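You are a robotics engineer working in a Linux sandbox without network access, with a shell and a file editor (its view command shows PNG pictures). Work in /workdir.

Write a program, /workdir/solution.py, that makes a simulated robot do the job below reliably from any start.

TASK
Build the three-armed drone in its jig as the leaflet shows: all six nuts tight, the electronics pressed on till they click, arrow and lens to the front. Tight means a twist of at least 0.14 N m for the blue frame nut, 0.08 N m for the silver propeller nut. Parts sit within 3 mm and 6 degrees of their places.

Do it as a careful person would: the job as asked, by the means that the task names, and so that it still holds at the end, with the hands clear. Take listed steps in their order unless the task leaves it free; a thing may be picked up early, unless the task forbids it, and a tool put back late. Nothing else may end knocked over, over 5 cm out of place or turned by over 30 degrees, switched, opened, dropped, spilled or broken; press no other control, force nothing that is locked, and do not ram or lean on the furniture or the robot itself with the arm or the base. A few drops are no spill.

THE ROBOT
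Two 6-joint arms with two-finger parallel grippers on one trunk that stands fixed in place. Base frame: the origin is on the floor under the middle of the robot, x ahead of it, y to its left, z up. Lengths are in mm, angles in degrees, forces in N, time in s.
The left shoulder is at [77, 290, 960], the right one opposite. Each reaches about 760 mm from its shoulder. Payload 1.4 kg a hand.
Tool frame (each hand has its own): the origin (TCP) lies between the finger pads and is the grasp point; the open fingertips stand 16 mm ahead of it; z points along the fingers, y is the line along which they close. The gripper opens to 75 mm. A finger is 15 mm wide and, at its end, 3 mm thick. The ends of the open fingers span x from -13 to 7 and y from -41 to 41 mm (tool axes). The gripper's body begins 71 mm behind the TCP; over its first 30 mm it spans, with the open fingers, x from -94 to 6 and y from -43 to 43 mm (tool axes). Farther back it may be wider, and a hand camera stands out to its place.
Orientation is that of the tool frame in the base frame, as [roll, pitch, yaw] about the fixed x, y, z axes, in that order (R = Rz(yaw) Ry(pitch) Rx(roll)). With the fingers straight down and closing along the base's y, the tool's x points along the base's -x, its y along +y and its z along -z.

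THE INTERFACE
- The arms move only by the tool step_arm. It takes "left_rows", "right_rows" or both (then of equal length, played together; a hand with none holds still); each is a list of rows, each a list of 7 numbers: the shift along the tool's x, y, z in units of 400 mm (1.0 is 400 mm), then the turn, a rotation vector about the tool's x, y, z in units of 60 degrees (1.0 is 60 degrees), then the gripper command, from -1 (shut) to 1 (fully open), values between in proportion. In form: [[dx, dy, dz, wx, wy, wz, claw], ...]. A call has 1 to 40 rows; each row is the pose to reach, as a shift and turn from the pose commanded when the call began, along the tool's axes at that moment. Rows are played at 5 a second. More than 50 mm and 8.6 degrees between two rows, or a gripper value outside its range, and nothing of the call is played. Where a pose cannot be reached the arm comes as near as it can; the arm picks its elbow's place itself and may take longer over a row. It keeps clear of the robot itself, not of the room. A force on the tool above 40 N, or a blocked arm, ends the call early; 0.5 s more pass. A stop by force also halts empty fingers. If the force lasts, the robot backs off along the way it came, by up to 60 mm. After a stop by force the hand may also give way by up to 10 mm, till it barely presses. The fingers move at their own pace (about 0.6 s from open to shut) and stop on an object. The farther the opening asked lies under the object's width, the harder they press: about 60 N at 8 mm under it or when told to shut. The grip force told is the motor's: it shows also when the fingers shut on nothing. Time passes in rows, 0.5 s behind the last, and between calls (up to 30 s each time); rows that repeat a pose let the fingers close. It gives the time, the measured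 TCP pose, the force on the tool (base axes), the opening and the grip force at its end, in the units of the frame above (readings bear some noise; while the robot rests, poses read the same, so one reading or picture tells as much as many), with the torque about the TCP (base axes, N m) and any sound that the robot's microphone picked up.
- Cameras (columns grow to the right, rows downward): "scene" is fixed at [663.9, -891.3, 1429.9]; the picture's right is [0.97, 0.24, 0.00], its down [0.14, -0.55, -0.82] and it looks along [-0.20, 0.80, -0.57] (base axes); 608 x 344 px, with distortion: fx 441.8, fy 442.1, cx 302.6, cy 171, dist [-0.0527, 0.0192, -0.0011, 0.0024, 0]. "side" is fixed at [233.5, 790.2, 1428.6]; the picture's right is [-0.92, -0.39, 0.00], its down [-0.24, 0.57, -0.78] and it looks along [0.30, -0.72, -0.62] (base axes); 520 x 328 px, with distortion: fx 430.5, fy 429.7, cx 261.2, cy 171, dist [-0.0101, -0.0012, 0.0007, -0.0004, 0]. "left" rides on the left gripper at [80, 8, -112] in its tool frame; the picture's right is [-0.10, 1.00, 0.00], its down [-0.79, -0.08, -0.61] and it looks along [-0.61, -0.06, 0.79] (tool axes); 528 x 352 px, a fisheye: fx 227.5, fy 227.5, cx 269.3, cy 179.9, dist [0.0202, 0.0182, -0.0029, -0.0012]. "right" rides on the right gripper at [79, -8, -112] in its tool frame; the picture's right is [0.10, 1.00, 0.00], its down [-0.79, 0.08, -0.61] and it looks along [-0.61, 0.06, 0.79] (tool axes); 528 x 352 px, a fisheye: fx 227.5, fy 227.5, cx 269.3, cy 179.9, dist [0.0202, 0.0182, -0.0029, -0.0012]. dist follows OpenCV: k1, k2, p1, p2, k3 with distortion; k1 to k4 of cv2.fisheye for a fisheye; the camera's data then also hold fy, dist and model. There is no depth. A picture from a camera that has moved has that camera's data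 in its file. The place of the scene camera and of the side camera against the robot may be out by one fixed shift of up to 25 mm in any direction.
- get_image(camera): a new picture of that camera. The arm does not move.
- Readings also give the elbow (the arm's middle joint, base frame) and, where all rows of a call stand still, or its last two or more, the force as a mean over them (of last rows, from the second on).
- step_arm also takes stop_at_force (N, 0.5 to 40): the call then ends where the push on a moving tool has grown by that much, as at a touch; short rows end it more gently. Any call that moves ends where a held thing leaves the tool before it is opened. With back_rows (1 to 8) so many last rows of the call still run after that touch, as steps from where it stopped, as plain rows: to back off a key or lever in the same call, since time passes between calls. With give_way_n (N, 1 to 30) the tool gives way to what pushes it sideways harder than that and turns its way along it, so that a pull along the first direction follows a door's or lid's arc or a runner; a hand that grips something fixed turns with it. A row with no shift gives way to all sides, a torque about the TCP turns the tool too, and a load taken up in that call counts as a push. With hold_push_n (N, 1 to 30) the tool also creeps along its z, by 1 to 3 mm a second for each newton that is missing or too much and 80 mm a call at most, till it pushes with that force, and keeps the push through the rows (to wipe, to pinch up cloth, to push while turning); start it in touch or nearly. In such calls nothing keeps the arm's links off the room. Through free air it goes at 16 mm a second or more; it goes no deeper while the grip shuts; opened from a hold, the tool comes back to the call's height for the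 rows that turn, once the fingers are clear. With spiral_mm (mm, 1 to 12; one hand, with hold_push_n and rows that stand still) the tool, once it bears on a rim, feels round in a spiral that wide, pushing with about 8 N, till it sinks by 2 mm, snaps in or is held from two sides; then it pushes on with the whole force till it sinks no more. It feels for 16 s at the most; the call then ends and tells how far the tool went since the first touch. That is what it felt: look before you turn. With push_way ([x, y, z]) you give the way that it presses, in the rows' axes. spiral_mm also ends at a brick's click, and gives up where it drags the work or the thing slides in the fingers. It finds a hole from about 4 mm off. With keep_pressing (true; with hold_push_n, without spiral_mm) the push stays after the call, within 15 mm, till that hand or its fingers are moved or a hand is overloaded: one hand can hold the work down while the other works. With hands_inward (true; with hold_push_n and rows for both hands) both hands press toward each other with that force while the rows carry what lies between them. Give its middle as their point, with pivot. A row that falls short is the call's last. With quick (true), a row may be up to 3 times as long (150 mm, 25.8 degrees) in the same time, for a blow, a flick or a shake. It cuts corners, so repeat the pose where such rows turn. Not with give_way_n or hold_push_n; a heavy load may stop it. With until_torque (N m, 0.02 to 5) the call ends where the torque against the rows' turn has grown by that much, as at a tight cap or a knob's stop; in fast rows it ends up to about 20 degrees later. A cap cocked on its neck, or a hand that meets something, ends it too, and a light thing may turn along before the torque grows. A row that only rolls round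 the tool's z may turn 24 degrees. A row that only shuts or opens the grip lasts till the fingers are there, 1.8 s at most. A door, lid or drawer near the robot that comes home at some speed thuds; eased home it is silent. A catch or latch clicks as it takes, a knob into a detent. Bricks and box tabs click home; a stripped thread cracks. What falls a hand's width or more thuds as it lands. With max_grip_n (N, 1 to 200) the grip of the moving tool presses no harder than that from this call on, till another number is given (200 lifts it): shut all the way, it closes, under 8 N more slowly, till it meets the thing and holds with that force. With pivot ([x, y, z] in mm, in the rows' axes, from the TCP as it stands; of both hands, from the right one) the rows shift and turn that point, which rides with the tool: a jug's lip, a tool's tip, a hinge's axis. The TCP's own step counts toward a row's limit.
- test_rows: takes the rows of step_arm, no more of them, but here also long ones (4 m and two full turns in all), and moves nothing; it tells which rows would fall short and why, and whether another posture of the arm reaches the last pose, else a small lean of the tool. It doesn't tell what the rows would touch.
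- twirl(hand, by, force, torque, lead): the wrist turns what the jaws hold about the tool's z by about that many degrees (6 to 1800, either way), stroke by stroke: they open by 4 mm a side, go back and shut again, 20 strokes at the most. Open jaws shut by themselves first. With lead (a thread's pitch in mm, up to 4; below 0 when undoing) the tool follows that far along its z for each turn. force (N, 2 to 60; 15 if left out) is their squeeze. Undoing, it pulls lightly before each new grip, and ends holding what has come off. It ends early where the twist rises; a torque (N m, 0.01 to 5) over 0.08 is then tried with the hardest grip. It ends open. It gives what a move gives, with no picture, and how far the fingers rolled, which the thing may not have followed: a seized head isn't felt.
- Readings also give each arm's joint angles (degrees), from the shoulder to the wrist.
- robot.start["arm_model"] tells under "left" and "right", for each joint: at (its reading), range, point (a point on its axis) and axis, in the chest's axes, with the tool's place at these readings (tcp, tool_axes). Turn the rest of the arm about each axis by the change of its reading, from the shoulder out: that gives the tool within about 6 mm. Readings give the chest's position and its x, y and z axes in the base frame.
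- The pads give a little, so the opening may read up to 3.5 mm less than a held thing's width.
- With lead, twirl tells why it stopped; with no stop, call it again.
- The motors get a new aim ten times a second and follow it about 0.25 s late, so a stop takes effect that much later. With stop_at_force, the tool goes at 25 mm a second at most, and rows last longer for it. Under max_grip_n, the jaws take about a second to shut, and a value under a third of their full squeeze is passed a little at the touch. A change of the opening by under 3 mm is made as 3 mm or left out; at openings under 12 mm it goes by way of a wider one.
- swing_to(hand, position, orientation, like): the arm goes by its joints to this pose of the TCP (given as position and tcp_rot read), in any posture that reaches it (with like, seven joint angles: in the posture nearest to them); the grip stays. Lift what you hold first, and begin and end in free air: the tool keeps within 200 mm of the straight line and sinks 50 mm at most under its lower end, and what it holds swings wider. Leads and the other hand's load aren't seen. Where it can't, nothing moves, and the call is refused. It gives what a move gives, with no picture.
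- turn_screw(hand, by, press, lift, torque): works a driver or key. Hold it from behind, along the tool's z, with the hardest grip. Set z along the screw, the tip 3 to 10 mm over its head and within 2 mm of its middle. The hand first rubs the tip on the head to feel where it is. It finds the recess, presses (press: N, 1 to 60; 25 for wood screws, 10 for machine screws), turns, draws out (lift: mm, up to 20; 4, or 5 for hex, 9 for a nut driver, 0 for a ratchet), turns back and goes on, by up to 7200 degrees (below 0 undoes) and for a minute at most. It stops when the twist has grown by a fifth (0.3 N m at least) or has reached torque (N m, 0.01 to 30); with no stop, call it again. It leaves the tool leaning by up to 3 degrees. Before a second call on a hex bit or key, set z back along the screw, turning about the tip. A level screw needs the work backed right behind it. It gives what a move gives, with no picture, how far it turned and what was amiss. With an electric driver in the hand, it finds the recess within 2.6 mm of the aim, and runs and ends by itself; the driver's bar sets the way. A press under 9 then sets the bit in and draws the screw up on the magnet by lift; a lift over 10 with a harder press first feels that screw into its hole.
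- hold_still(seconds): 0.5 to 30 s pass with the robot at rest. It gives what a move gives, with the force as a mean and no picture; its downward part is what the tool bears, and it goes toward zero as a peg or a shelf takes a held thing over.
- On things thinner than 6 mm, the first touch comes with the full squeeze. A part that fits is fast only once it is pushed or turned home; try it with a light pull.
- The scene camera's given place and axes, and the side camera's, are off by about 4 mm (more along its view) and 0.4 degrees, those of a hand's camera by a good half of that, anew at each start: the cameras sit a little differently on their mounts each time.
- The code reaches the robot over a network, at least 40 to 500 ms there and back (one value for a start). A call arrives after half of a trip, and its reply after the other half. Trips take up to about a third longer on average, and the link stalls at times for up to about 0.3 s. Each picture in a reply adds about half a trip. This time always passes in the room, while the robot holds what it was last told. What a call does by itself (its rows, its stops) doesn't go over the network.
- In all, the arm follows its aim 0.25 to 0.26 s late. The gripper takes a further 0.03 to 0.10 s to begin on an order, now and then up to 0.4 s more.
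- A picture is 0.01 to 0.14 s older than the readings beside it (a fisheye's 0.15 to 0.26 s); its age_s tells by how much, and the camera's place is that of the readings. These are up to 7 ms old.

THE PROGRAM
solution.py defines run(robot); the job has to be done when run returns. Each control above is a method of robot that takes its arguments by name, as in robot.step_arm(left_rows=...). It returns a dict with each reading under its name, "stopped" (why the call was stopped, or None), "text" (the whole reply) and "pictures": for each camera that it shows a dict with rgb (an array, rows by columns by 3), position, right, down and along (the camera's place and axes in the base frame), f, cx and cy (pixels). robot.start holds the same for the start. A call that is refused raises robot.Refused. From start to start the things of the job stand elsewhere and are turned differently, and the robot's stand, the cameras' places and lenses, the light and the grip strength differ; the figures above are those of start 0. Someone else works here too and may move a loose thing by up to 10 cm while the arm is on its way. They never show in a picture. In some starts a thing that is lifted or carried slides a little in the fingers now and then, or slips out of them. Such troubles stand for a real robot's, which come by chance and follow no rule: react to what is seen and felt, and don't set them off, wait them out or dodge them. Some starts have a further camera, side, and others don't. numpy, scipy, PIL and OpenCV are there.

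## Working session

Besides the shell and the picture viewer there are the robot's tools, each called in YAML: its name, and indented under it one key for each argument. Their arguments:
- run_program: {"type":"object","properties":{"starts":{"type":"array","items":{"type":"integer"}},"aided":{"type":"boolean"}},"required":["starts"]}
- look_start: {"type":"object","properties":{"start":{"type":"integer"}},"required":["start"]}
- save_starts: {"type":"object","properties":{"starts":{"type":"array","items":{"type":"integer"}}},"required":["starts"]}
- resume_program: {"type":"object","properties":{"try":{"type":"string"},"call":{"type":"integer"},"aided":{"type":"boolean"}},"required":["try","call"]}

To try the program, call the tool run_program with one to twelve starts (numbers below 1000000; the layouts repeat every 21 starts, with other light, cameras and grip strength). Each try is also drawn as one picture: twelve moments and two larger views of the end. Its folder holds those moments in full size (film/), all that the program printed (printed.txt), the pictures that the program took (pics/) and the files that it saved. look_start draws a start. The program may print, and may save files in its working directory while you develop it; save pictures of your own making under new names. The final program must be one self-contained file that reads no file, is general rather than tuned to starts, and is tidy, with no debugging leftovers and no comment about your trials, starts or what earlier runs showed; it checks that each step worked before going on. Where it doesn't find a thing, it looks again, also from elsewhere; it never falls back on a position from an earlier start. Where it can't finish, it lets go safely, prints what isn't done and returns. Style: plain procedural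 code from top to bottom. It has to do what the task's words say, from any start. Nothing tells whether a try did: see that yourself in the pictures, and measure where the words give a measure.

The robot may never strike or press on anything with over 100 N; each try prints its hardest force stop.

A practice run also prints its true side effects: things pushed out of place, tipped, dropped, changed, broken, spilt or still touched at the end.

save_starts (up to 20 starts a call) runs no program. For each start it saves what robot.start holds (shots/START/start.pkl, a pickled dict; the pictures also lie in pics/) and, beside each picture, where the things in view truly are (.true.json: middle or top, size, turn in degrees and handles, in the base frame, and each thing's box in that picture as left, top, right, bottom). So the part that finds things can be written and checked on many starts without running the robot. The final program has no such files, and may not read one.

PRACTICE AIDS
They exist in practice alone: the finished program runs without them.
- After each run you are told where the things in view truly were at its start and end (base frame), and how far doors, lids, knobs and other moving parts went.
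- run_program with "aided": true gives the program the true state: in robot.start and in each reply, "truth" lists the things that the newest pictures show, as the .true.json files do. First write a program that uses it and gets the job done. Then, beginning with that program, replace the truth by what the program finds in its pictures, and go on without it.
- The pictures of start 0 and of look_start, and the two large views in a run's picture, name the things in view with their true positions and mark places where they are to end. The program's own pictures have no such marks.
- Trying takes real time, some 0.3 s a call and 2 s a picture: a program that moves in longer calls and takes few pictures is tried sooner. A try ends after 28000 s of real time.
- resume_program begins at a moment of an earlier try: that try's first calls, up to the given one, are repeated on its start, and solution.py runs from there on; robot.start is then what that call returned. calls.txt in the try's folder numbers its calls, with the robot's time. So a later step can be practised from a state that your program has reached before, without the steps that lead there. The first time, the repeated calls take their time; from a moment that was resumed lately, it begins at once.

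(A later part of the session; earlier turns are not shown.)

run_program:
  starts: [200,201,202,203,204,205,206,207,208,209,210,211]
  aided: false

```text
start 200: the program ran to its end; ended at 1718 s after 1023 calls; force stops 0; side effects: none; picture: runs/058_start200/film.png
truly, at the start (base frame, mm): motor arm middle [356.0, -261.0, 764.0], turned -89.0 degrees; orange propeller middle [586.0, -358.0, 746.0], turned 112.0 degrees; motor arm middle [402.0, -302.0, 764.0], turned -92.0 degrees; orange propeller middle [677.0, -212.0, 746.0], turned 34.0 degrees; motor arm middle [472.0, -255.0, 764.0], turned 99.0 degrees; orange propeller middle [675.0, -362.0, 746.0], turned -66.0 degrees; upper frame plate middle [502.0, 302.0, 764.0], turned 124.0 degrees; blue frame nut middle [332.0, 115.0, 748.0], turned -119.0 degrees; blue frame nut middle [372.0, 94.0, 748.0], turned 90.0 degrees; blue frame nut middle [428.0, 108.0, 748.0], turned -79.0 degrees; silver propeller nut middle [535.0, -146.0, 751.0], turned -105.0 degrees; silver propeller nut middle [585.0, -112.0, 751.0], turned -161.0 degrees; silver propeller nut middle [642.0, -108.0, 751.0], turned -87.0 degrees; flight controller middle [533.0, -254.0, 749.0], turned 88.0 degrees; flight battery middle [687.0, -12.0, 751.0], turned -14.0 degrees; nose camera middle [342.0, -130.0, 752.0], turned 169.0 degrees
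truly, at the end (base frame, mm): motor arm middle [572.0, -26.0, 795.0], turned 0.0 degrees; orange propeller middle [586.0, -358.0, 746.0], turned 112.0 degrees; motor arm middle [475.0, -102.0, 795.0], turned -91.0 degrees; orange propeller middle [677.0, -212.0, 746.0], turned 34.0 degrees; motor arm middle [475.0, 50.0, 795.0], turned 90.0 degrees; orange propeller middle [675.0, -362.0, 746.0], turned -66.0 degrees; upper frame plate middle [522.0, 42.0, 794.0], turned -89.0 degrees; blue frame nut middle [332.0, 115.0, 748.0], turned -119.0 degrees; blue frame nut middle [372.0, 94.0, 748.0], turned 90.0 degrees; blue frame nut middle [428.0, 108.0, 748.0], turned -79.0 degrees; silver propeller nut middle [395.0, -151.0, 751.0], turned -105.0 degrees; silver propeller nut middle [414.0, 50.0, 751.0], turned -163.0 degrees; silver propeller nut middle [642.0, -108.0, 751.0], turned -87.0 degrees; flight controller middle [533.0, -254.0, 749.0], turned 88.0 degrees; flight battery middle [338.0, -30.0, 751.0], turned 28.0 degrees; nose camera middle [342.0, -130.0, 752.0], turned 169.0 degrees
Setback: the plate slipped out of the fingers.
Setback: the plate slipped out of the fingers.
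Setback: no upright plate is to be seen.
Setback: no upright plate is to be seen.
Setback: no upright plate is to be seen.
Setback: no upright plate is to be seen.
Setback: no upright plate is to be seen.
Setback: no upright plate is to be seen.
Setback: no upright plate is to be seen.
Setback: no upright plate is to be seen.
Setback: no upright plate is to be seen.
Setback: no upright plate is to be seen.
Setback: no upright plate is to be seen.
Setback: no upright plate is to be seen.
Setback: no upright plate is to be seen.
Not done: plate, frame nut, frame nut, frame nut, battery, controller, camera, receiver, antenna, GPS, propeller, propeller, propeller, propeller nut, propeller nut, propeller nut.

start 201: the program ran to its end; ended at 2602 s after 1073 calls; force stops 0; side effects: none; picture: runs/058_start201/film.png
truly, at the start (base frame, mm): motor arm middle [348.0, -227.0, 764.0], turned -104.0 degrees; orange propeller middle [339.0, -93.0, 746.0], turned 3.0 degrees; motor arm middle [412.0, -218.0, 764.0], turned -88.0 degrees; orange propeller middle [639.0, -129.0, 746.0], turned 87.0 degrees; motor arm middle [555.0, -246.0, 764.0], turned -72.0 degrees; orange propeller middle [529.0, -364.0, 744.0], turned 169.0 degrees; upper frame plate middle [427.0, 290.0, 768.0], turned -7.0 degrees; blue frame nut middle [362.0, 173.0, 748.0], turned 130.0 degrees; blue frame nut middle [414.0, 130.0, 748.0], turned -65.0 degrees; blue frame nut middle [378.0, 49.0, 748.0], turned -64.0 degrees; silver propeller nut middle [548.0, -86.0, 751.0], turned -52.0 degrees; silver propeller nut middle [613.0, -39.0, 751.0], turned -145.0 degrees; silver propeller nut middle [668.0, 52.0, 751.0], turned 150.0 degrees; flight controller middle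 [603.0, 193.0, 749.0], turned -69.0 degrees; flight battery middle [360.0, -28.0, 751.0], turned -20.0 degrees; nose camera middle [324.0, 248.0, 752.0], turned -51.0 degrees
truly, at the end (base frame, mm): motor arm middle [571.0, 23.0, 795.0], turned -1.0 degrees; orange propeller middle [477.0, 150.0, 804.0], turned 47.0 degrees; motor arm middle [476.0, -51.0, 795.0], turned -89.0 degrees; orange propeller middle [621.0, 22.0, 804.0], turned -48.0 degrees; motor arm middle [477.0, 100.0, 795.0], turned 89.0 degrees; orange propeller middle [477.0, -101.0, 804.0], turned -128.0 degrees; upper frame plate middle [468.0, 25.0, 801.0], turned -90.0 degrees; blue frame nut middle [475.0, -19.0, 792.0], turned 12.0 degrees; blue frame nut middle [476.0, 69.0, 792.0], turned -132.0 degrees; blue frame nut middle [539.0, 24.0, 792.0], turned -38.0 degrees; silver propeller nut middle [477.0, -101.0, 818.0], turned -66.0 degrees; silver propeller nut middle [621.0, 22.0, 818.0], turned -161.0 degrees; silver propeller nut middle [477.0, 150.0, 818.0], turned -120.0 degrees; flight controller middle [477.0, 24.0, 793.0], turned -90.0 degrees; flight battery middle [433.0, 25.0, 795.0], turned 89.0 degrees; nose camera middle [394.0, 31.0, 797.0], turned -91.0 degrees
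The drone is built.

start 202: the program ran to its end; ended at 2490 s after 1049 calls; force stops 0; side effects: none; picture: runs/058_start202/film.png
truly, at the start (base frame, mm): motor arm middle [328.0, -279.0, 764.0], turned -83.0 degrees; orange propeller middle [441.0, -214.0, 746.0], turned 1.0 degrees; motor arm middle [407.0, -306.0, 764.0], turned -77.0 degrees; orange propeller middle [700.0, -328.0, 745.0], turned 27.0 degrees; motor arm middle [532.0, -285.0, 764.0], turned -92.0 degrees; orange propeller middle [522.0, -468.0, 744.0], turned 170.0 degrees; upper frame plate middle [519.0, 273.0, 760.0], turned 25.0 degrees; blue frame nut middle [382.0, 5.0, 748.0], turned -44.0 degrees; blue frame nut middle [383.0, -93.0, 748.0], turned -96.0 degrees; blue frame nut middle [338.0, -1.0, 748.0], turned -108.0 degrees; silver propeller nut middle [613.0, -141.0, 751.0], turned -70.0 degrees; silver propeller nut middle [590.0, -263.0, 751.0], turned -121.0 degrees; silver propeller nut middle [650.0, -124.0, 751.0], turned 106.0 degrees; flight controller middle [699.0, -41.0, 749.0], turned -40.0 degrees; flight battery middle [550.0, 122.0, 751.0], turned -48.0 degrees; nose camera middle [340.0, -136.0, 752.0], turned 1.0 degrees
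truly, at the end (base frame, mm): motor arm middle [475.0, -151.0, 795.0], turned -89.0 degrees; orange propeller middle [476.0, 51.0, 804.0], turned 45.0 degrees; motor arm middle [476.0, 1.0, 795.0], turned 90.0 degrees; orange propeller middle [621.0, -79.0, 804.0], turned 175.0 degrees; motor arm middle [571.0, -77.0, 795.0], turned -2.0 degrees; orange propeller middle [476.0, -200.0, 804.0], turned -133.0 degrees; upper frame plate middle [468.0, -75.0, 801.0], turned -90.0 degrees; blue frame nut middle [474.0, -119.0, 792.0], turned -54.0 degrees; blue frame nut middle [539.0, -76.0, 792.0], turned 126.0 degrees; blue frame nut middle [475.0, -31.0, 792.0], turned -27.0 degrees; silver propeller nut middle [621.0, -79.0, 818.0], turned -87.0 degrees; silver propeller nut middle [476.0, 51.0, 818.0], turned -76.0 degrees; silver propeller nut middle [476.0, -201.0, 818.0], turned -148.0 degrees; flight controller middle [477.0, -75.0, 793.0], turned -91.0 degrees; flight battery middle [433.0, -75.0, 795.0], turned -91.0 degrees; nose camera middle [394.0, -69.0, 797.0], turned -90.0 degrees
The drone is built.

start 203: the program ran to its end; ended at 2834 s after 1157 calls; force stops 1, the hardest at 40 N; side effects: none; picture: runs/058_start203/film.png
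truly, at the start (base frame, mm): motor arm middle [339.0, -146.0, 764.0], turned -107.0 degrees; orange propeller middle [431.0, -346.0, 746.0], turned 158.0 degrees; motor arm middle [404.0, -226.0, 764.0], turned -88.0 degrees; orange propeller middle [564.0, -170.0, 746.0], turned -166.0 degrees; motor arm middle [473.0, -204.0, 764.0], turned -93.0 degrees; orange propeller middle [680.0, 92.0, 746.0], turned 111.0 degrees; upper frame plate middle [515.0, 336.0, 765.0], turned -4.0 degrees; blue frame nut middle [342.0, 170.0, 748.0], turned -112.0 degrees; blue frame nut middle [390.0, 147.0, 748.0], turned 54.0 degrees; blue frame nut middle [356.0, -53.0, 748.0], turned -78.0 degrees; silver propeller nut middle [536.0, -105.0, 751.0], turned -73.0 degrees; silver propeller nut middle [647.0, -105.0, 751.0], turned -68.0 degrees; silver propeller nut middle [656.0, -63.0, 751.0], turned -77.0 degrees; flight controller middle [655.0, -194.0, 749.0], turned 117.0 degrees; flight battery middle [678.0, 224.0, 751.0], turned 105.0 degrees; nose camera middle [705.0, -63.0, 750.0], turned -37.0 degrees
truly, at the end (base frame, mm): motor arm middle [475.0, -51.0, 795.0], turned -89.0 degrees; orange propeller middle [476.0, -102.0, 804.0], turned -136.0 degrees; motor arm middle [477.0, 100.0, 795.0], turned 89.0 degrees; orange propeller middle [477.0, 150.0, 804.0], turned -136.0 degrees; motor arm middle [570.0, 24.0, 795.0], turned -1.0 degrees; orange propeller middle [620.0, 23.0, 804.0], turned 131.0 degrees; upper frame plate middle [468.0, 24.0, 801.0], turned -91.0 degrees; blue frame nut middle [539.0, 24.0, 792.0], turned 86.0 degrees; blue frame nut middle [474.0, -19.0, 792.0], turned -54.0 degrees; blue frame nut middle [475.0, 69.0, 792.0],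 turned -106.0 degrees; silver propeller nut middle [478.0, 150.0, 818.0], turned 27.0 degrees; silver propeller nut middle [621.0, 23.0, 818.0], turned -65.0 degrees; silver propeller nut middle [476.0, -101.0, 818.0], turned -63.0 degrees; flight controller middle [477.0, 24.0, 793.0], turned -91.0 degrees; flight battery middle [433.0, 25.0, 795.0], turned 90.0 degrees; nose camera middle [394.0, 31.0, 797.0], turned -91.0 degrees
The drone is built.

start 204: the program ran to its end; ended at 2087 s after 933 calls; force stops 0; side effects: tc frame was pushed out of place; picture: runs/058_start204/film.png
truly, at the start (base frame, mm): motor arm middle [347.0, -135.0, 764.0], turned -96.0 degrees; orange propeller middle [504.0, -389.0, 746.0], turned 156.0 degrees; motor arm middle [410.0, -220.0, 764.0], turned -77.0 degrees; orange propeller middle [722.0, -344.0, 744.0], turned -179.0 degrees; motor arm middle [543.0, -254.0, 764.0], turned -62.0 degrees; orange propeller middle [623.0, -235.0, 746.0], turned -85.0 degrees; upper frame plate middle [450.0, 288.0, 766.0], turned -84.0 degrees; blue frame nut middle [387.0, 44.0, 748.0], turned -105.0 degrees; blue frame nut middle [447.0, 168.0, 748.0], turned -109.0 degrees; blue frame nut middle [337.0, 16.0, 748.0], turned 61.0 degrees; silver propeller nut middle [551.0, -108.0, 751.0], turned -93.0 degrees; silver propeller nut middle [641.0, -150.0, 751.0], turned -135.0 degrees; silver propeller nut middle [688.0, -34.0, 751.0], turned -77.0 degrees; flight controller middle [637.0, 128.0, 749.0], turned 91.0 degrees; flight battery middle [315.0, 202.0, 751.0], turned 83.0 degrees; nose camera middle [313.0, -243.0, 752.0], turned 7.0 degrees
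truly, at the end (base frame, mm): motor arm middle [552.0, -48.0, 795.0], turned 39.0 degrees; orange propeller middle [504.0, -389.0, 746.0], turned 156.0 degrees; motor arm middle [528.0, -165.0, 808.0], turned -48.0 degrees; orange propeller middle [722.0, -344.0, 744.0], turned -179.0 degrees; motor arm middle [431.0, -51.0, 785.0], turned 130.0 degrees; orange propeller middle [623.0, -235.0, 746.0], turned -85.0 degrees; upper frame plate middle [473.0, -113.0, 802.0], turned -49.0 degrees; blue frame nut middle [507.0, -142.0, 800.0], turned -117.0 degrees; blue frame nut middle [451.0, -76.0, 787.0], turned -161.0 degrees; blue frame nut middle [528.0, -68.0, 792.0], turned -4.0 degrees; silver propeller nut middle [392.0, 88.0, 751.0], turned -91.0 degrees; silver propeller nut middle [641.0, -150.0, 751.0], turned -135.0 degrees; silver propeller nut middle [477.0, -233.0, 751.0], turned 178.0 degrees; flight controller middle [368.0, -140.0, 749.0], turned -63.0 degrees; flight battery middle [447.0, -136.0, 797.0], turned 130.0 degrees; nose camera middle [313.0, -243.0, 752.0], turned 7.0 degrees
Setback: something near the frame nut has been moved.
Setback: the left arm is held up.
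Setback: the drone does not look as it should.
Setback: the drone does not look as it should.
Setback: the drone does not look as it should.
Setback: the drone does not look as it should.
Setback: the drone does not look as it should.
Setback: the drone does not look as it should.
Setback: the drone does not look as it should.
Setback: the drone does not look as it should.
Setback: the drone does not look as it should.
Setback: the drone does not look as it should.
Setback: the drone does not look as it should.
Setback: the drone does not look as it should.
Setback: the drone does not look as it should.
Setback: the drone does not look as it should.
Not done: controller, camera, receiver, antenna, GPS, propeller, propeller, propeller, propeller nut, propeller nut, propeller nut.

start 205: the program ran to its end; ended at 3043 s after 1192 calls; force stops 1, the hardest at 40 N; side effects: none; picture: runs/058_start205/film.png
truly, at the start (base frame, mm): motor arm middle [360.0, -214.0, 764.0], turned -86.0 degrees; orange propeller middle [560.0, -342.0, 746.0], turned 9.0 degrees; motor arm middle [418.0, -190.0, 764.0], turned -86.0 degrees; orange propeller middle [608.0, -283.0, 746.0], turned 176.0 degrees; motor arm middle [505.0, -208.0, 764.0], turned -89.0 degrees; orange propeller middle [584.0, -199.0, 746.0], turned -124.0 degrees; upper frame plate middle [364.0, 322.0, 767.0], turned -28.0 degrees; blue frame nut middle [338.0, 179.0, 748.0], turned -106.0 degrees; blue frame nut middle [323.0, 119.0, 748.0], turned -114.0 degrees; blue frame nut middle [344.0, -34.0, 748.0], turned 138.0 degrees; silver propeller nut middle [576.0, -30.0, 751.0], turned -83.0 degrees; silver propeller nut middle [557.0, -103.0, 751.0], turned -64.0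 degrees; silver propeller nut middle [681.0, 4.0, 751.0], turned -109.0 degrees; flight controller middle [554.0, 293.0, 749.0], turned 123.0 degrees; flight battery middle [698.0, 77.0, 751.0], turned -47.0 degrees; nose camera middle [304.0, -185.0, 752.0], turned -98.0 degrees
truly, at the end (base frame, mm): motor arm middle [571.0, 23.0, 795.0], turned -2.0 degrees; orange propeller middle [477.0, -101.0, 804.0], turned 41.0 degrees; motor arm middle [477.0, 101.0, 795.0], turned 89.0 degrees; orange propeller middle [478.0, 150.0, 804.0], turned -137.0 degrees; motor arm middle [476.0, -51.0, 795.0], turned -88.0 degrees; orange propeller middle [621.0, 22.0, 804.0], turned 134.0 degrees; upper frame plate middle [468.0, 24.0, 801.0], turned -90.0 degrees; blue frame nut middle [539.0, 24.0, 792.0], turned 94.0 degrees; blue frame nut middle [475.0, -19.0, 792.0], turned 1.0 degrees; blue frame nut middle [476.0, 69.0, 792.0], turned -63.0 degrees; silver propeller nut middle [478.0, 151.0, 818.0], turned -97.0 degrees; silver propeller nut middle [621.0, 22.0, 818.0], turned -22.0 degrees; silver propeller nut middle [477.0, -101.0, 818.0], turned -170.0 degrees; flight controller middle [477.0, 24.0, 793.0], turned -91.0 degrees; flight battery middle [433.0, 25.0, 795.0], turned -91.0 degrees; nose camera middle [394.0, 31.0, 797.0], turned -91.0 degrees
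Setback: the fingers did not close on the propeller nut.
The drone is built.

start 206: the program ran to its end; ended at 2237 s after 924 calls; force stops 0; side effects: none; picture: runs/058_start206/film.png
truly, at the start (base frame, mm): motor arm middle [375.0, -192.0, 764.0], turned -97.0 degrees; orange propeller middle [736.0, -125.0, 746.0], turned 179.0 degrees; motor arm middle [444.0, -150.0, 764.0], turned -85.0 degrees; orange propeller middle [619.0, -250.0, 746.0], turned -121.0 degrees; motor arm middle [541.0, -218.0, 764.0], turned -96.0 degrees; orange propeller middle [747.0, -12.0, 746.0], turned 68.0 degrees; upper frame plate middle [498.0, 390.0, 765.0], turned 133.0 degrees; blue frame nut middle [386.0, 240.0, 748.0], turned -110.0 degrees; blue frame nut middle [475.0, 182.0, 748.0], turned -77.0 degrees; blue frame nut middle [457.0, 227.0, 748.0], turned -169.0 degrees; silver propeller nut middle [587.0, -17.0, 751.0], turned -65.0 degrees; silver propeller nut middle [511.0, -89.0, 751.0], turned -83.0 degrees; silver propeller nut middle [644.0, 9.0, 751.0], turned -55.0 degrees; flight controller middle [594.0, -86.0, 749.0], turned -170.0 degrees; flight battery middle [646.0, 290.0, 751.0], turned -120.0 degrees; nose camera middle [384.0, 74.0, 752.0], turned 117.0 degrees
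truly, at the end (base frame, mm): motor arm middle [526.0, 150.0, 795.0], turned 90.0 degrees; orange propeller middle [527.0, 200.0, 804.0], turned 165.0 degrees; motor arm middle [527.0, 0.0, 795.0], turned -88.0 degrees; orange propeller middle [530.0, -51.0, 804.0], turned -132.0 degrees; motor arm middle [622.0, 75.0, 795.0], turned 0.0 degrees; orange propeller middle [720.0, -21.0, 749.0], turned 81.0 degrees; upper frame plate middle [518.0, 75.0, 801.0], turned -90.0 degrees; blue frame nut middle [526.0, 119.0, 792.0], turned -2.0 degrees; blue frame nut middle [589.0, 75.0, 792.0], turned 144.0 degrees; blue frame nut middle [525.0, 31.0, 792.0], turned 89.0 degrees; silver propeller nut middle [490.0, 269.0, 751.0], turned -50.0 degrees; silver propeller nut middle [406.0, 28.0, 751.0], turned 114.0 degrees; silver propeller nut middle [427.0, 174.0, 751.0], turned -88.0 degrees; flight controller middle [527.0, 75.0, 793.0], turned -90.0 degrees; flight battery middle [483.0, 75.0, 795.0], turned -90.0 degrees; nose camera middle [444.0, 81.0, 797.0], turned -90.0 degrees
Setback: no upright propeller is to be seen.
Setback: no upright propeller is to be seen.
Setback: no upright propeller is to be seen.
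Setback: no upright propeller is to be seen.
Setback: no upright propeller is to be seen.
Setback: no upright propeller is to be seen.
Setback: no upright propeller is to be seen.
Setback: no upright propeller is to be seen.
Setback: no upright propeller is to be seen.
Setback: no upright propeller is to be seen.
Setback: no upright propeller is to be seen.
Setback: no upright propeller is to be seen.
Setback: no upright propeller is to be seen.
Setback: no upright propeller is to be seen.
Setback: no upright propeller is to be seen.
Not done: propeller, propeller nut, propeller nut, propeller nut.

start 207: the program ran to its end; ended at 2537 s after 1175 calls; force stops 0; side effects: none; picture: runs/058_start207/film.png
truly, at the start (base frame, mm): motor arm middle [461.0, 86.0, 764.0], turned -32.0 degrees; orange propeller middle [659.0, 272.0, 746.0], turned -41.0 degrees; motor arm middle [557.0, 104.0, 764.0], turned -46.0 degrees; orange propeller middle [802.0, 248.0, 746.0], turned 152.0 degrees; motor arm middle [629.0, 195.0, 764.0], turned -18.0 degrees; orange propeller middle [705.0, 93.0, 746.0], turned -143.0 degrees; upper frame plate middle [122.0, 518.0, 760.0], turned 151.0 degrees; blue frame nut middle [246.0, 357.0, 748.0], turned -16.0 degrees; blue frame nut middle [331.0, 184.0, 748.0], turned -59.0 degrees; blue frame nut middle [266.0, 279.0, 748.0], turned -71.0 degrees; silver propeller nut middle [473.0, 435.0, 751.0], turned -40.0 degrees; silver propeller nut middle [551.0, 366.0, 751.0], turned -48.0 degrees; silver propeller nut middle [565.0, 451.0, 751.0], turned -25.0 degrees; flight controller middle [295.0, 337.0, 749.0], turned 148.0 degrees; flight battery middle [340.0, 524.0, 751.0], turned 53.0 degrees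; nose camera middle [353.0, 232.0, 752.0], turned 73.0 degrees
truly, at the end (base frame, mm): motor arm middle [373.0, 373.0, 795.0], turned 133.0 degrees; orange propeller middle [514.0, 230.0, 804.0], turned 31.0 degrees; motor arm middle [493.0, 385.0, 795.0], turned 45.0 degrees; orange propeller middle [338.0, 410.0, 804.0], turned -93.0 degrees; motor arm middle [478.0, 265.0, 795.0], turned -44.0 degrees; orange propeller middle [528.0, 421.0, 804.0], turned -3.0 degrees; upper frame plate middle [419.0, 313.0, 801.0], turned -46.0 degrees; blue frame nut middle [470.0, 363.0, 792.0], turned -82.0 degrees; blue frame nut middle [394.0, 350.0, 792.0], turned -94.0 degrees; blue frame nut middle [455.0, 287.0, 792.0], turned 29.0 degrees; silver propeller nut middle [514.0, 230.0, 818.0], turned -38.0 degrees; silver propeller nut middle [528.0, 421.0, 818.0], turned -141.0 degrees; silver propeller nut middle [339.0, 410.0, 818.0], turned -25.0 degrees; flight controller middle [426.0, 319.0, 793.0], turned -46.0 degrees; flight battery middle [394.0, 289.0, 795.0], turned -46.0 degrees; nose camera middle [362.0, 266.0, 797.0], turned -46.0 degrees
Setback: the fingers did not close on the arm.
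Setback: the fingers did not close on the arm.
Setback: something near the plate has been moved.
The drone is built.

start 208: the program ran to its end; ended at 2700 s after 1123 calls; force stops 0; side effects: none; picture: runs/058_start208/film.png
truly, at the start (base frame, mm): motor arm middle [357.0, -261.0, 764.0], turned -97.0 degrees; orange propeller middle [417.0, -125.0, 746.0], turned -4.0 degrees; motor arm middle [417.0, -220.0, 764.0], turned -94.0 degrees; orange propeller middle [522.0, -357.0, 744.0], turned -162.0 degrees; motor arm middle [469.0, -225.0, 764.0], turned -92.0 degrees; orange propeller middle [663.0, -209.0, 746.0], turned 107.0 degrees; upper frame plate middle [477.0, 351.0, 765.0], turned -8.0 degrees; blue frame nut middle [337.0, 170.0, 748.0], turned -101.0 degrees; blue frame nut middle [419.0, 232.0, 748.0], turned -64.0 degrees; blue frame nut middle [338.0, -36.0, 748.0], turned -72.0 degrees; silver propeller nut middle [551.0, -91.0, 751.0], turned -107.0 degrees; silver propeller nut middle [682.0, 25.0, 751.0], turned -123.0 degrees; silver propeller nut middle [667.0, -53.0, 751.0], turned -125.0 degrees; flight controller middle [559.0, 134.0, 749.0], turned 87.0 degrees; flight battery middle [387.0, 171.0, 751.0], turned 90.0 degrees; nose camera middle [314.0, -91.0, 752.0], turned -177.0 degrees
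truly, at the end (base frame, mm): motor arm middle [476.0, -51.0, 795.0], turned -88.0 degrees; orange propeller middle [480.0, 150.0, 804.0], turned -139.0 degrees; motor arm middle [477.0, 100.0, 795.0], turned 87.0 degrees; orange propeller middle [477.0, -101.0, 804.0], turned -135.0 degrees; motor arm middle [571.0, 24.0, 795.0], turned -1.0 degrees; orange propeller middle [621.0, 23.0, 804.0], turned 131.0 degrees; upper frame plate middle [468.0, 24.0, 801.0], turned -90.0 degrees; blue frame nut middle [539.0, 24.0, 792.0], turned 110.0 degrees; blue frame nut middle [475.0, 69.0, 792.0], turned -45.0 degrees; blue frame nut middle [474.0, -19.0, 792.0], turned -14.0 degrees; silver propeller nut middle [480.0, 150.0, 818.0], turned 25.0 degrees; silver propeller nut middle [478.0, -101.0, 818.0], turned -62.0 degrees; silver propeller nut middle [621.0, 23.0, 818.0], turned -127.0 degrees; flight controller middle [477.0, 24.0, 793.0], turned -90.0 degrees; flight battery middle [433.0, 24.0, 795.0], turned 90.0 degrees; nose camera middle [394.0, 31.0, 797.0], turned -91.0 degrees
The drone is built.

start 209: the program ran to its end; ended at 2797 s after 1023 calls; force stops 0; side effects: none; picture: runs/058_start209/film.png
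truly, at the start (base frame, mm): motor arm middle [344.0, -222.0, 764.0], turned -83.0 degrees; orange propeller middle [522.0, -224.0, 746.0], turned -86.0 degrees; motor arm middle [418.0, -281.0, 764.0], turned -93.0 degrees; orange propeller middle [677.0, -84.0, 746.0], turned -61.0 degrees; motor arm middle [469.0, -272.0, 764.0], turned -90.0 degrees; orange propeller middle [588.0, -408.0, 745.0], turned 152.0 degrees; upper frame plate middle [445.0, 239.0, 768.0], turned 85.0 degrees; blue frame nut middle [396.0, 66.0, 748.0], turned -72.0 degrees; blue frame nut middle [424.0, 129.0, 748.0], turned -73.0 degrees; blue frame nut middle [361.0, -34.0, 748.0], turned -100.0 degrees; silver propeller nut middle [543.0, -122.0, 751.0], turned 137.0 degrees; silver propeller nut middle [626.0, -169.0, 751.0], turned -66.0 degrees; silver propeller nut middle [589.0, -125.0, 751.0], turned 78.0 degrees; flight controller middle [734.0, 268.0, 747.0], turned -89.0 degrees; flight battery middle [527.0, 116.0, 751.0], turned -76.0 degrees; nose camera middle [618.0, 32.0, 752.0], turned -145.0 degrees
truly, at the end (base frame, mm): motor arm middle [571.0, -26.0, 795.0], turned -1.0 degrees; orange propeller middle [476.0, -152.0, 804.0], turned -77.0 degrees; motor arm middle [477.0, 50.0, 795.0], turned 88.0 degrees; orange propeller middle [621.0, -27.0, 804.0], turned 7.0 degrees; motor arm middle [476.0, -101.0, 795.0], turned -89.0 degrees; orange propeller middle [478.0, 100.0, 804.0], turned -134.0 degrees; upper frame plate middle [468.0, -26.0, 801.0], turned -90.0 degrees; blue frame nut middle [475.0, -69.0, 792.0], turned -165.0 degrees; blue frame nut middle [539.0, -26.0, 792.0], turned -153.0 degrees; blue frame nut middle [476.0, 19.0, 792.0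], turned 129.0 degrees; silver propeller nut middle [478.0, 100.0, 818.0], turned -91.0 degrees; silver propeller nut middle [621.0, -27.0, 818.0], turned -38.0 degrees; silver propeller nut middle [476.0, -152.0, 818.0], turned 61.0 degrees; flight controller middle [477.0, -26.0, 793.0], turned -90.0 degrees; flight battery middle [433.0, -25.0, 795.0], turned -91.0 degrees; nose camera middle [394.0, -19.0, 797.0], turned -90.0 degrees
The drone is built.

start 210: the program ran to its end; ended at 2751 s after 1065 calls; force stops 0; side effects: none; picture: runs/058_start210/film.png
truly, at the start (base frame, mm): motor arm middle [349.0, -254.0, 764.0], turned -105.0 degrees; orange propeller middle [556.0, -216.0, 746.0], turned 111.0 degrees; motor arm middle [423.0, -230.0, 764.0], turned -88.0 degrees; orange propeller middle [608.0, -314.0, 746.0], turned -2.0 degrees; motor arm middle [469.0, -222.0, 764.0], turned -90.0 degrees; orange propeller middle [489.0, -362.0, 744.0], turned -12.0 degrees; upper frame plate middle [711.0, 297.0, 760.0], turned -105.0 degrees; blue frame nut middle [425.0, 155.0, 748.0], turned -6.0 degrees; blue frame nut middle [338.0, 118.0, 748.0], turned -95.0 degrees; blue frame nut middle [363.0, 173.0, 748.0], turned -94.0 degrees; silver propeller nut middle [536.0, -98.0, 751.0], turned -99.0 degrees; silver propeller nut middle [568.0, -138.0, 751.0], turned 36.0 degrees; silver propeller nut middle [678.0, 97.0, 751.0], turned 160.0 degrees; flight controller middle [410.0, 349.0, 749.0], turned 18.0 degrees; flight battery middle [443.0, 225.0, 751.0], turned -77.0 degrees; nose camera middle [348.0, -105.0, 752.0], turned 141.0 degrees
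truly, at the end (base frame, mm): motor arm middle [476.0, 100.0, 795.0], turned 90.0 degrees; orange propeller middle [477.0, -101.0, 804.0], turned -137.0 degrees; motor arm middle [571.0, 23.0, 795.0], turned -1.0 degrees; orange propeller middle [621.0, 22.0, 804.0], turned 119.0 degrees; motor arm middle [476.0, -51.0, 795.0], turned -89.0 degrees; orange propeller middle [476.0, 150.0, 804.0], turned 62.0 degrees; upper frame plate middle [468.0, 24.0, 801.0], turned -90.0 degrees; blue frame nut middle [475.0, -19.0, 792.0], turned -90.0 degrees; blue frame nut middle [539.0, 24.0, 792.0], turned 107.0 degrees; blue frame nut middle [476.0, 69.0, 792.0], turned -168.0 degrees; silver propeller nut middle [476.0, 150.0, 818.0], turned 23.0 degrees; silver propeller nut middle [477.0, -101.0, 818.0], turned 82.0 degrees; silver propeller nut middle [621.0, 22.0, 818.0], turned 143.0 degrees; flight controller middle [477.0, 24.0, 793.0], turned -91.0 degrees; flight battery middle [433.0, 24.0, 795.0], turned -91.0 degrees; nose camera middle [394.0, 30.0, 797.0], turned -90.0 degrees
Setback: the arm is not where it was.
The drone is built.

start 211: the program ran to its end; ended at 2975 s after 1083 calls; force stops 0; side effects: none; picture: runs/058_start211/film.png
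truly, at the start (base frame, mm): motor arm middle [329.0, -199.0, 764.0], turned -82.0 degrees; orange propeller middle [506.0, -125.0, 746.0], turned -166.0 degrees; motor arm middle [395.0, -236.0, 764.0], turned -101.0 degrees; orange propeller middle [575.0, -191.0, 746.0], turned -20.0 degrees; motor arm middle [479.0, -223.0, 764.0], turned -83.0 degrees; orange propeller middle [513.0, -356.0, 745.0], turned 150.0 degrees; upper frame plate middle [428.0, 351.0, 764.0], turned 23.0 degrees; blue frame nut middle [327.0, 198.0, 748.0], turned -113.0 degrees; blue frame nut middle [329.0, 30.0, 748.0], turned -68.0 degrees; blue frame nut middle [388.0, 122.0, 748.0], turned -108.0 degrees; silver propeller nut middle [580.0, -58.0, 751.0], turned -80.0 degrees; silver propeller nut middle [608.0, -101.0, 751.0], turned -21.0 degrees; silver propeller nut middle [668.0, 4.0, 751.0], turned -54.0 degrees; flight controller middle [554.0, 268.0, 749.0], turned -74.0 degrees; flight battery middle [572.0, 165.0, 751.0], turned -56.0 degrees; nose camera middle [355.0, -49.0, 752.0], turned 174.0 degrees
truly, at the end (base frame, mm): motor arm middle [476.0, -51.0, 795.0], turned -88.0 degrees; orange propeller middle [478.0, 150.0, 804.0], turned 42.0 degrees; motor arm middle [477.0, 100.0, 795.0], turned 88.0 degrees; orange propeller middle [621.0, 23.0, 804.0], turned 128.0 degrees; motor arm middle [571.0, 24.0, 795.0], turned -1.0 degrees; orange propeller middle [477.0, -102.0, 804.0], turned -133.0 degrees; upper frame plate middle [468.0, 24.0, 801.0], turned -90.0 degrees; blue frame nut middle [539.0, 24.0, 792.0], turned 105.0 degrees; blue frame nut middle [474.0, -19.0, 792.0], turned 162.0 degrees; blue frame nut middle [475.0, 69.0, 792.0], turned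 176.0 degrees; silver propeller nut middle [621.0, 23.0, 818.0], turned -123.0 degrees; silver propeller nut middle [477.0, -102.0, 818.0], turned -4.0 degrees; silver propeller nut middle [478.0, 150.0, 818.0], turned 32.0 degrees; flight controller middle [477.0, 24.0, 793.0], turned -91.0 degrees; flight battery middle [433.0, 24.0, 795.0], turned -91.0 degrees; nose camera middle [394.0, 31.0, 797.0], turned -90.0 degrees
The drone is built.
```

```bash
cd /workdir && ls runs/058_start200 && ls runs/058_start200/pics | wc -l && wc -l src/*.py
```

```text
calls.txt
film
film.png
pics
printed.txt
solution.py
930
    64 src/a_base.py
    79 src/b_solids.py
   131 src/c_models.py
   238 src/d_vision.py
    78 src/e_kinematics.py
   254 src/f_motion.py
   205 src/g_finding.py
   481 src/h_planning.py
   462 src/i_handling.py
   134 src/j_survey.py
   338 src/k_build.py
  2464 total
```

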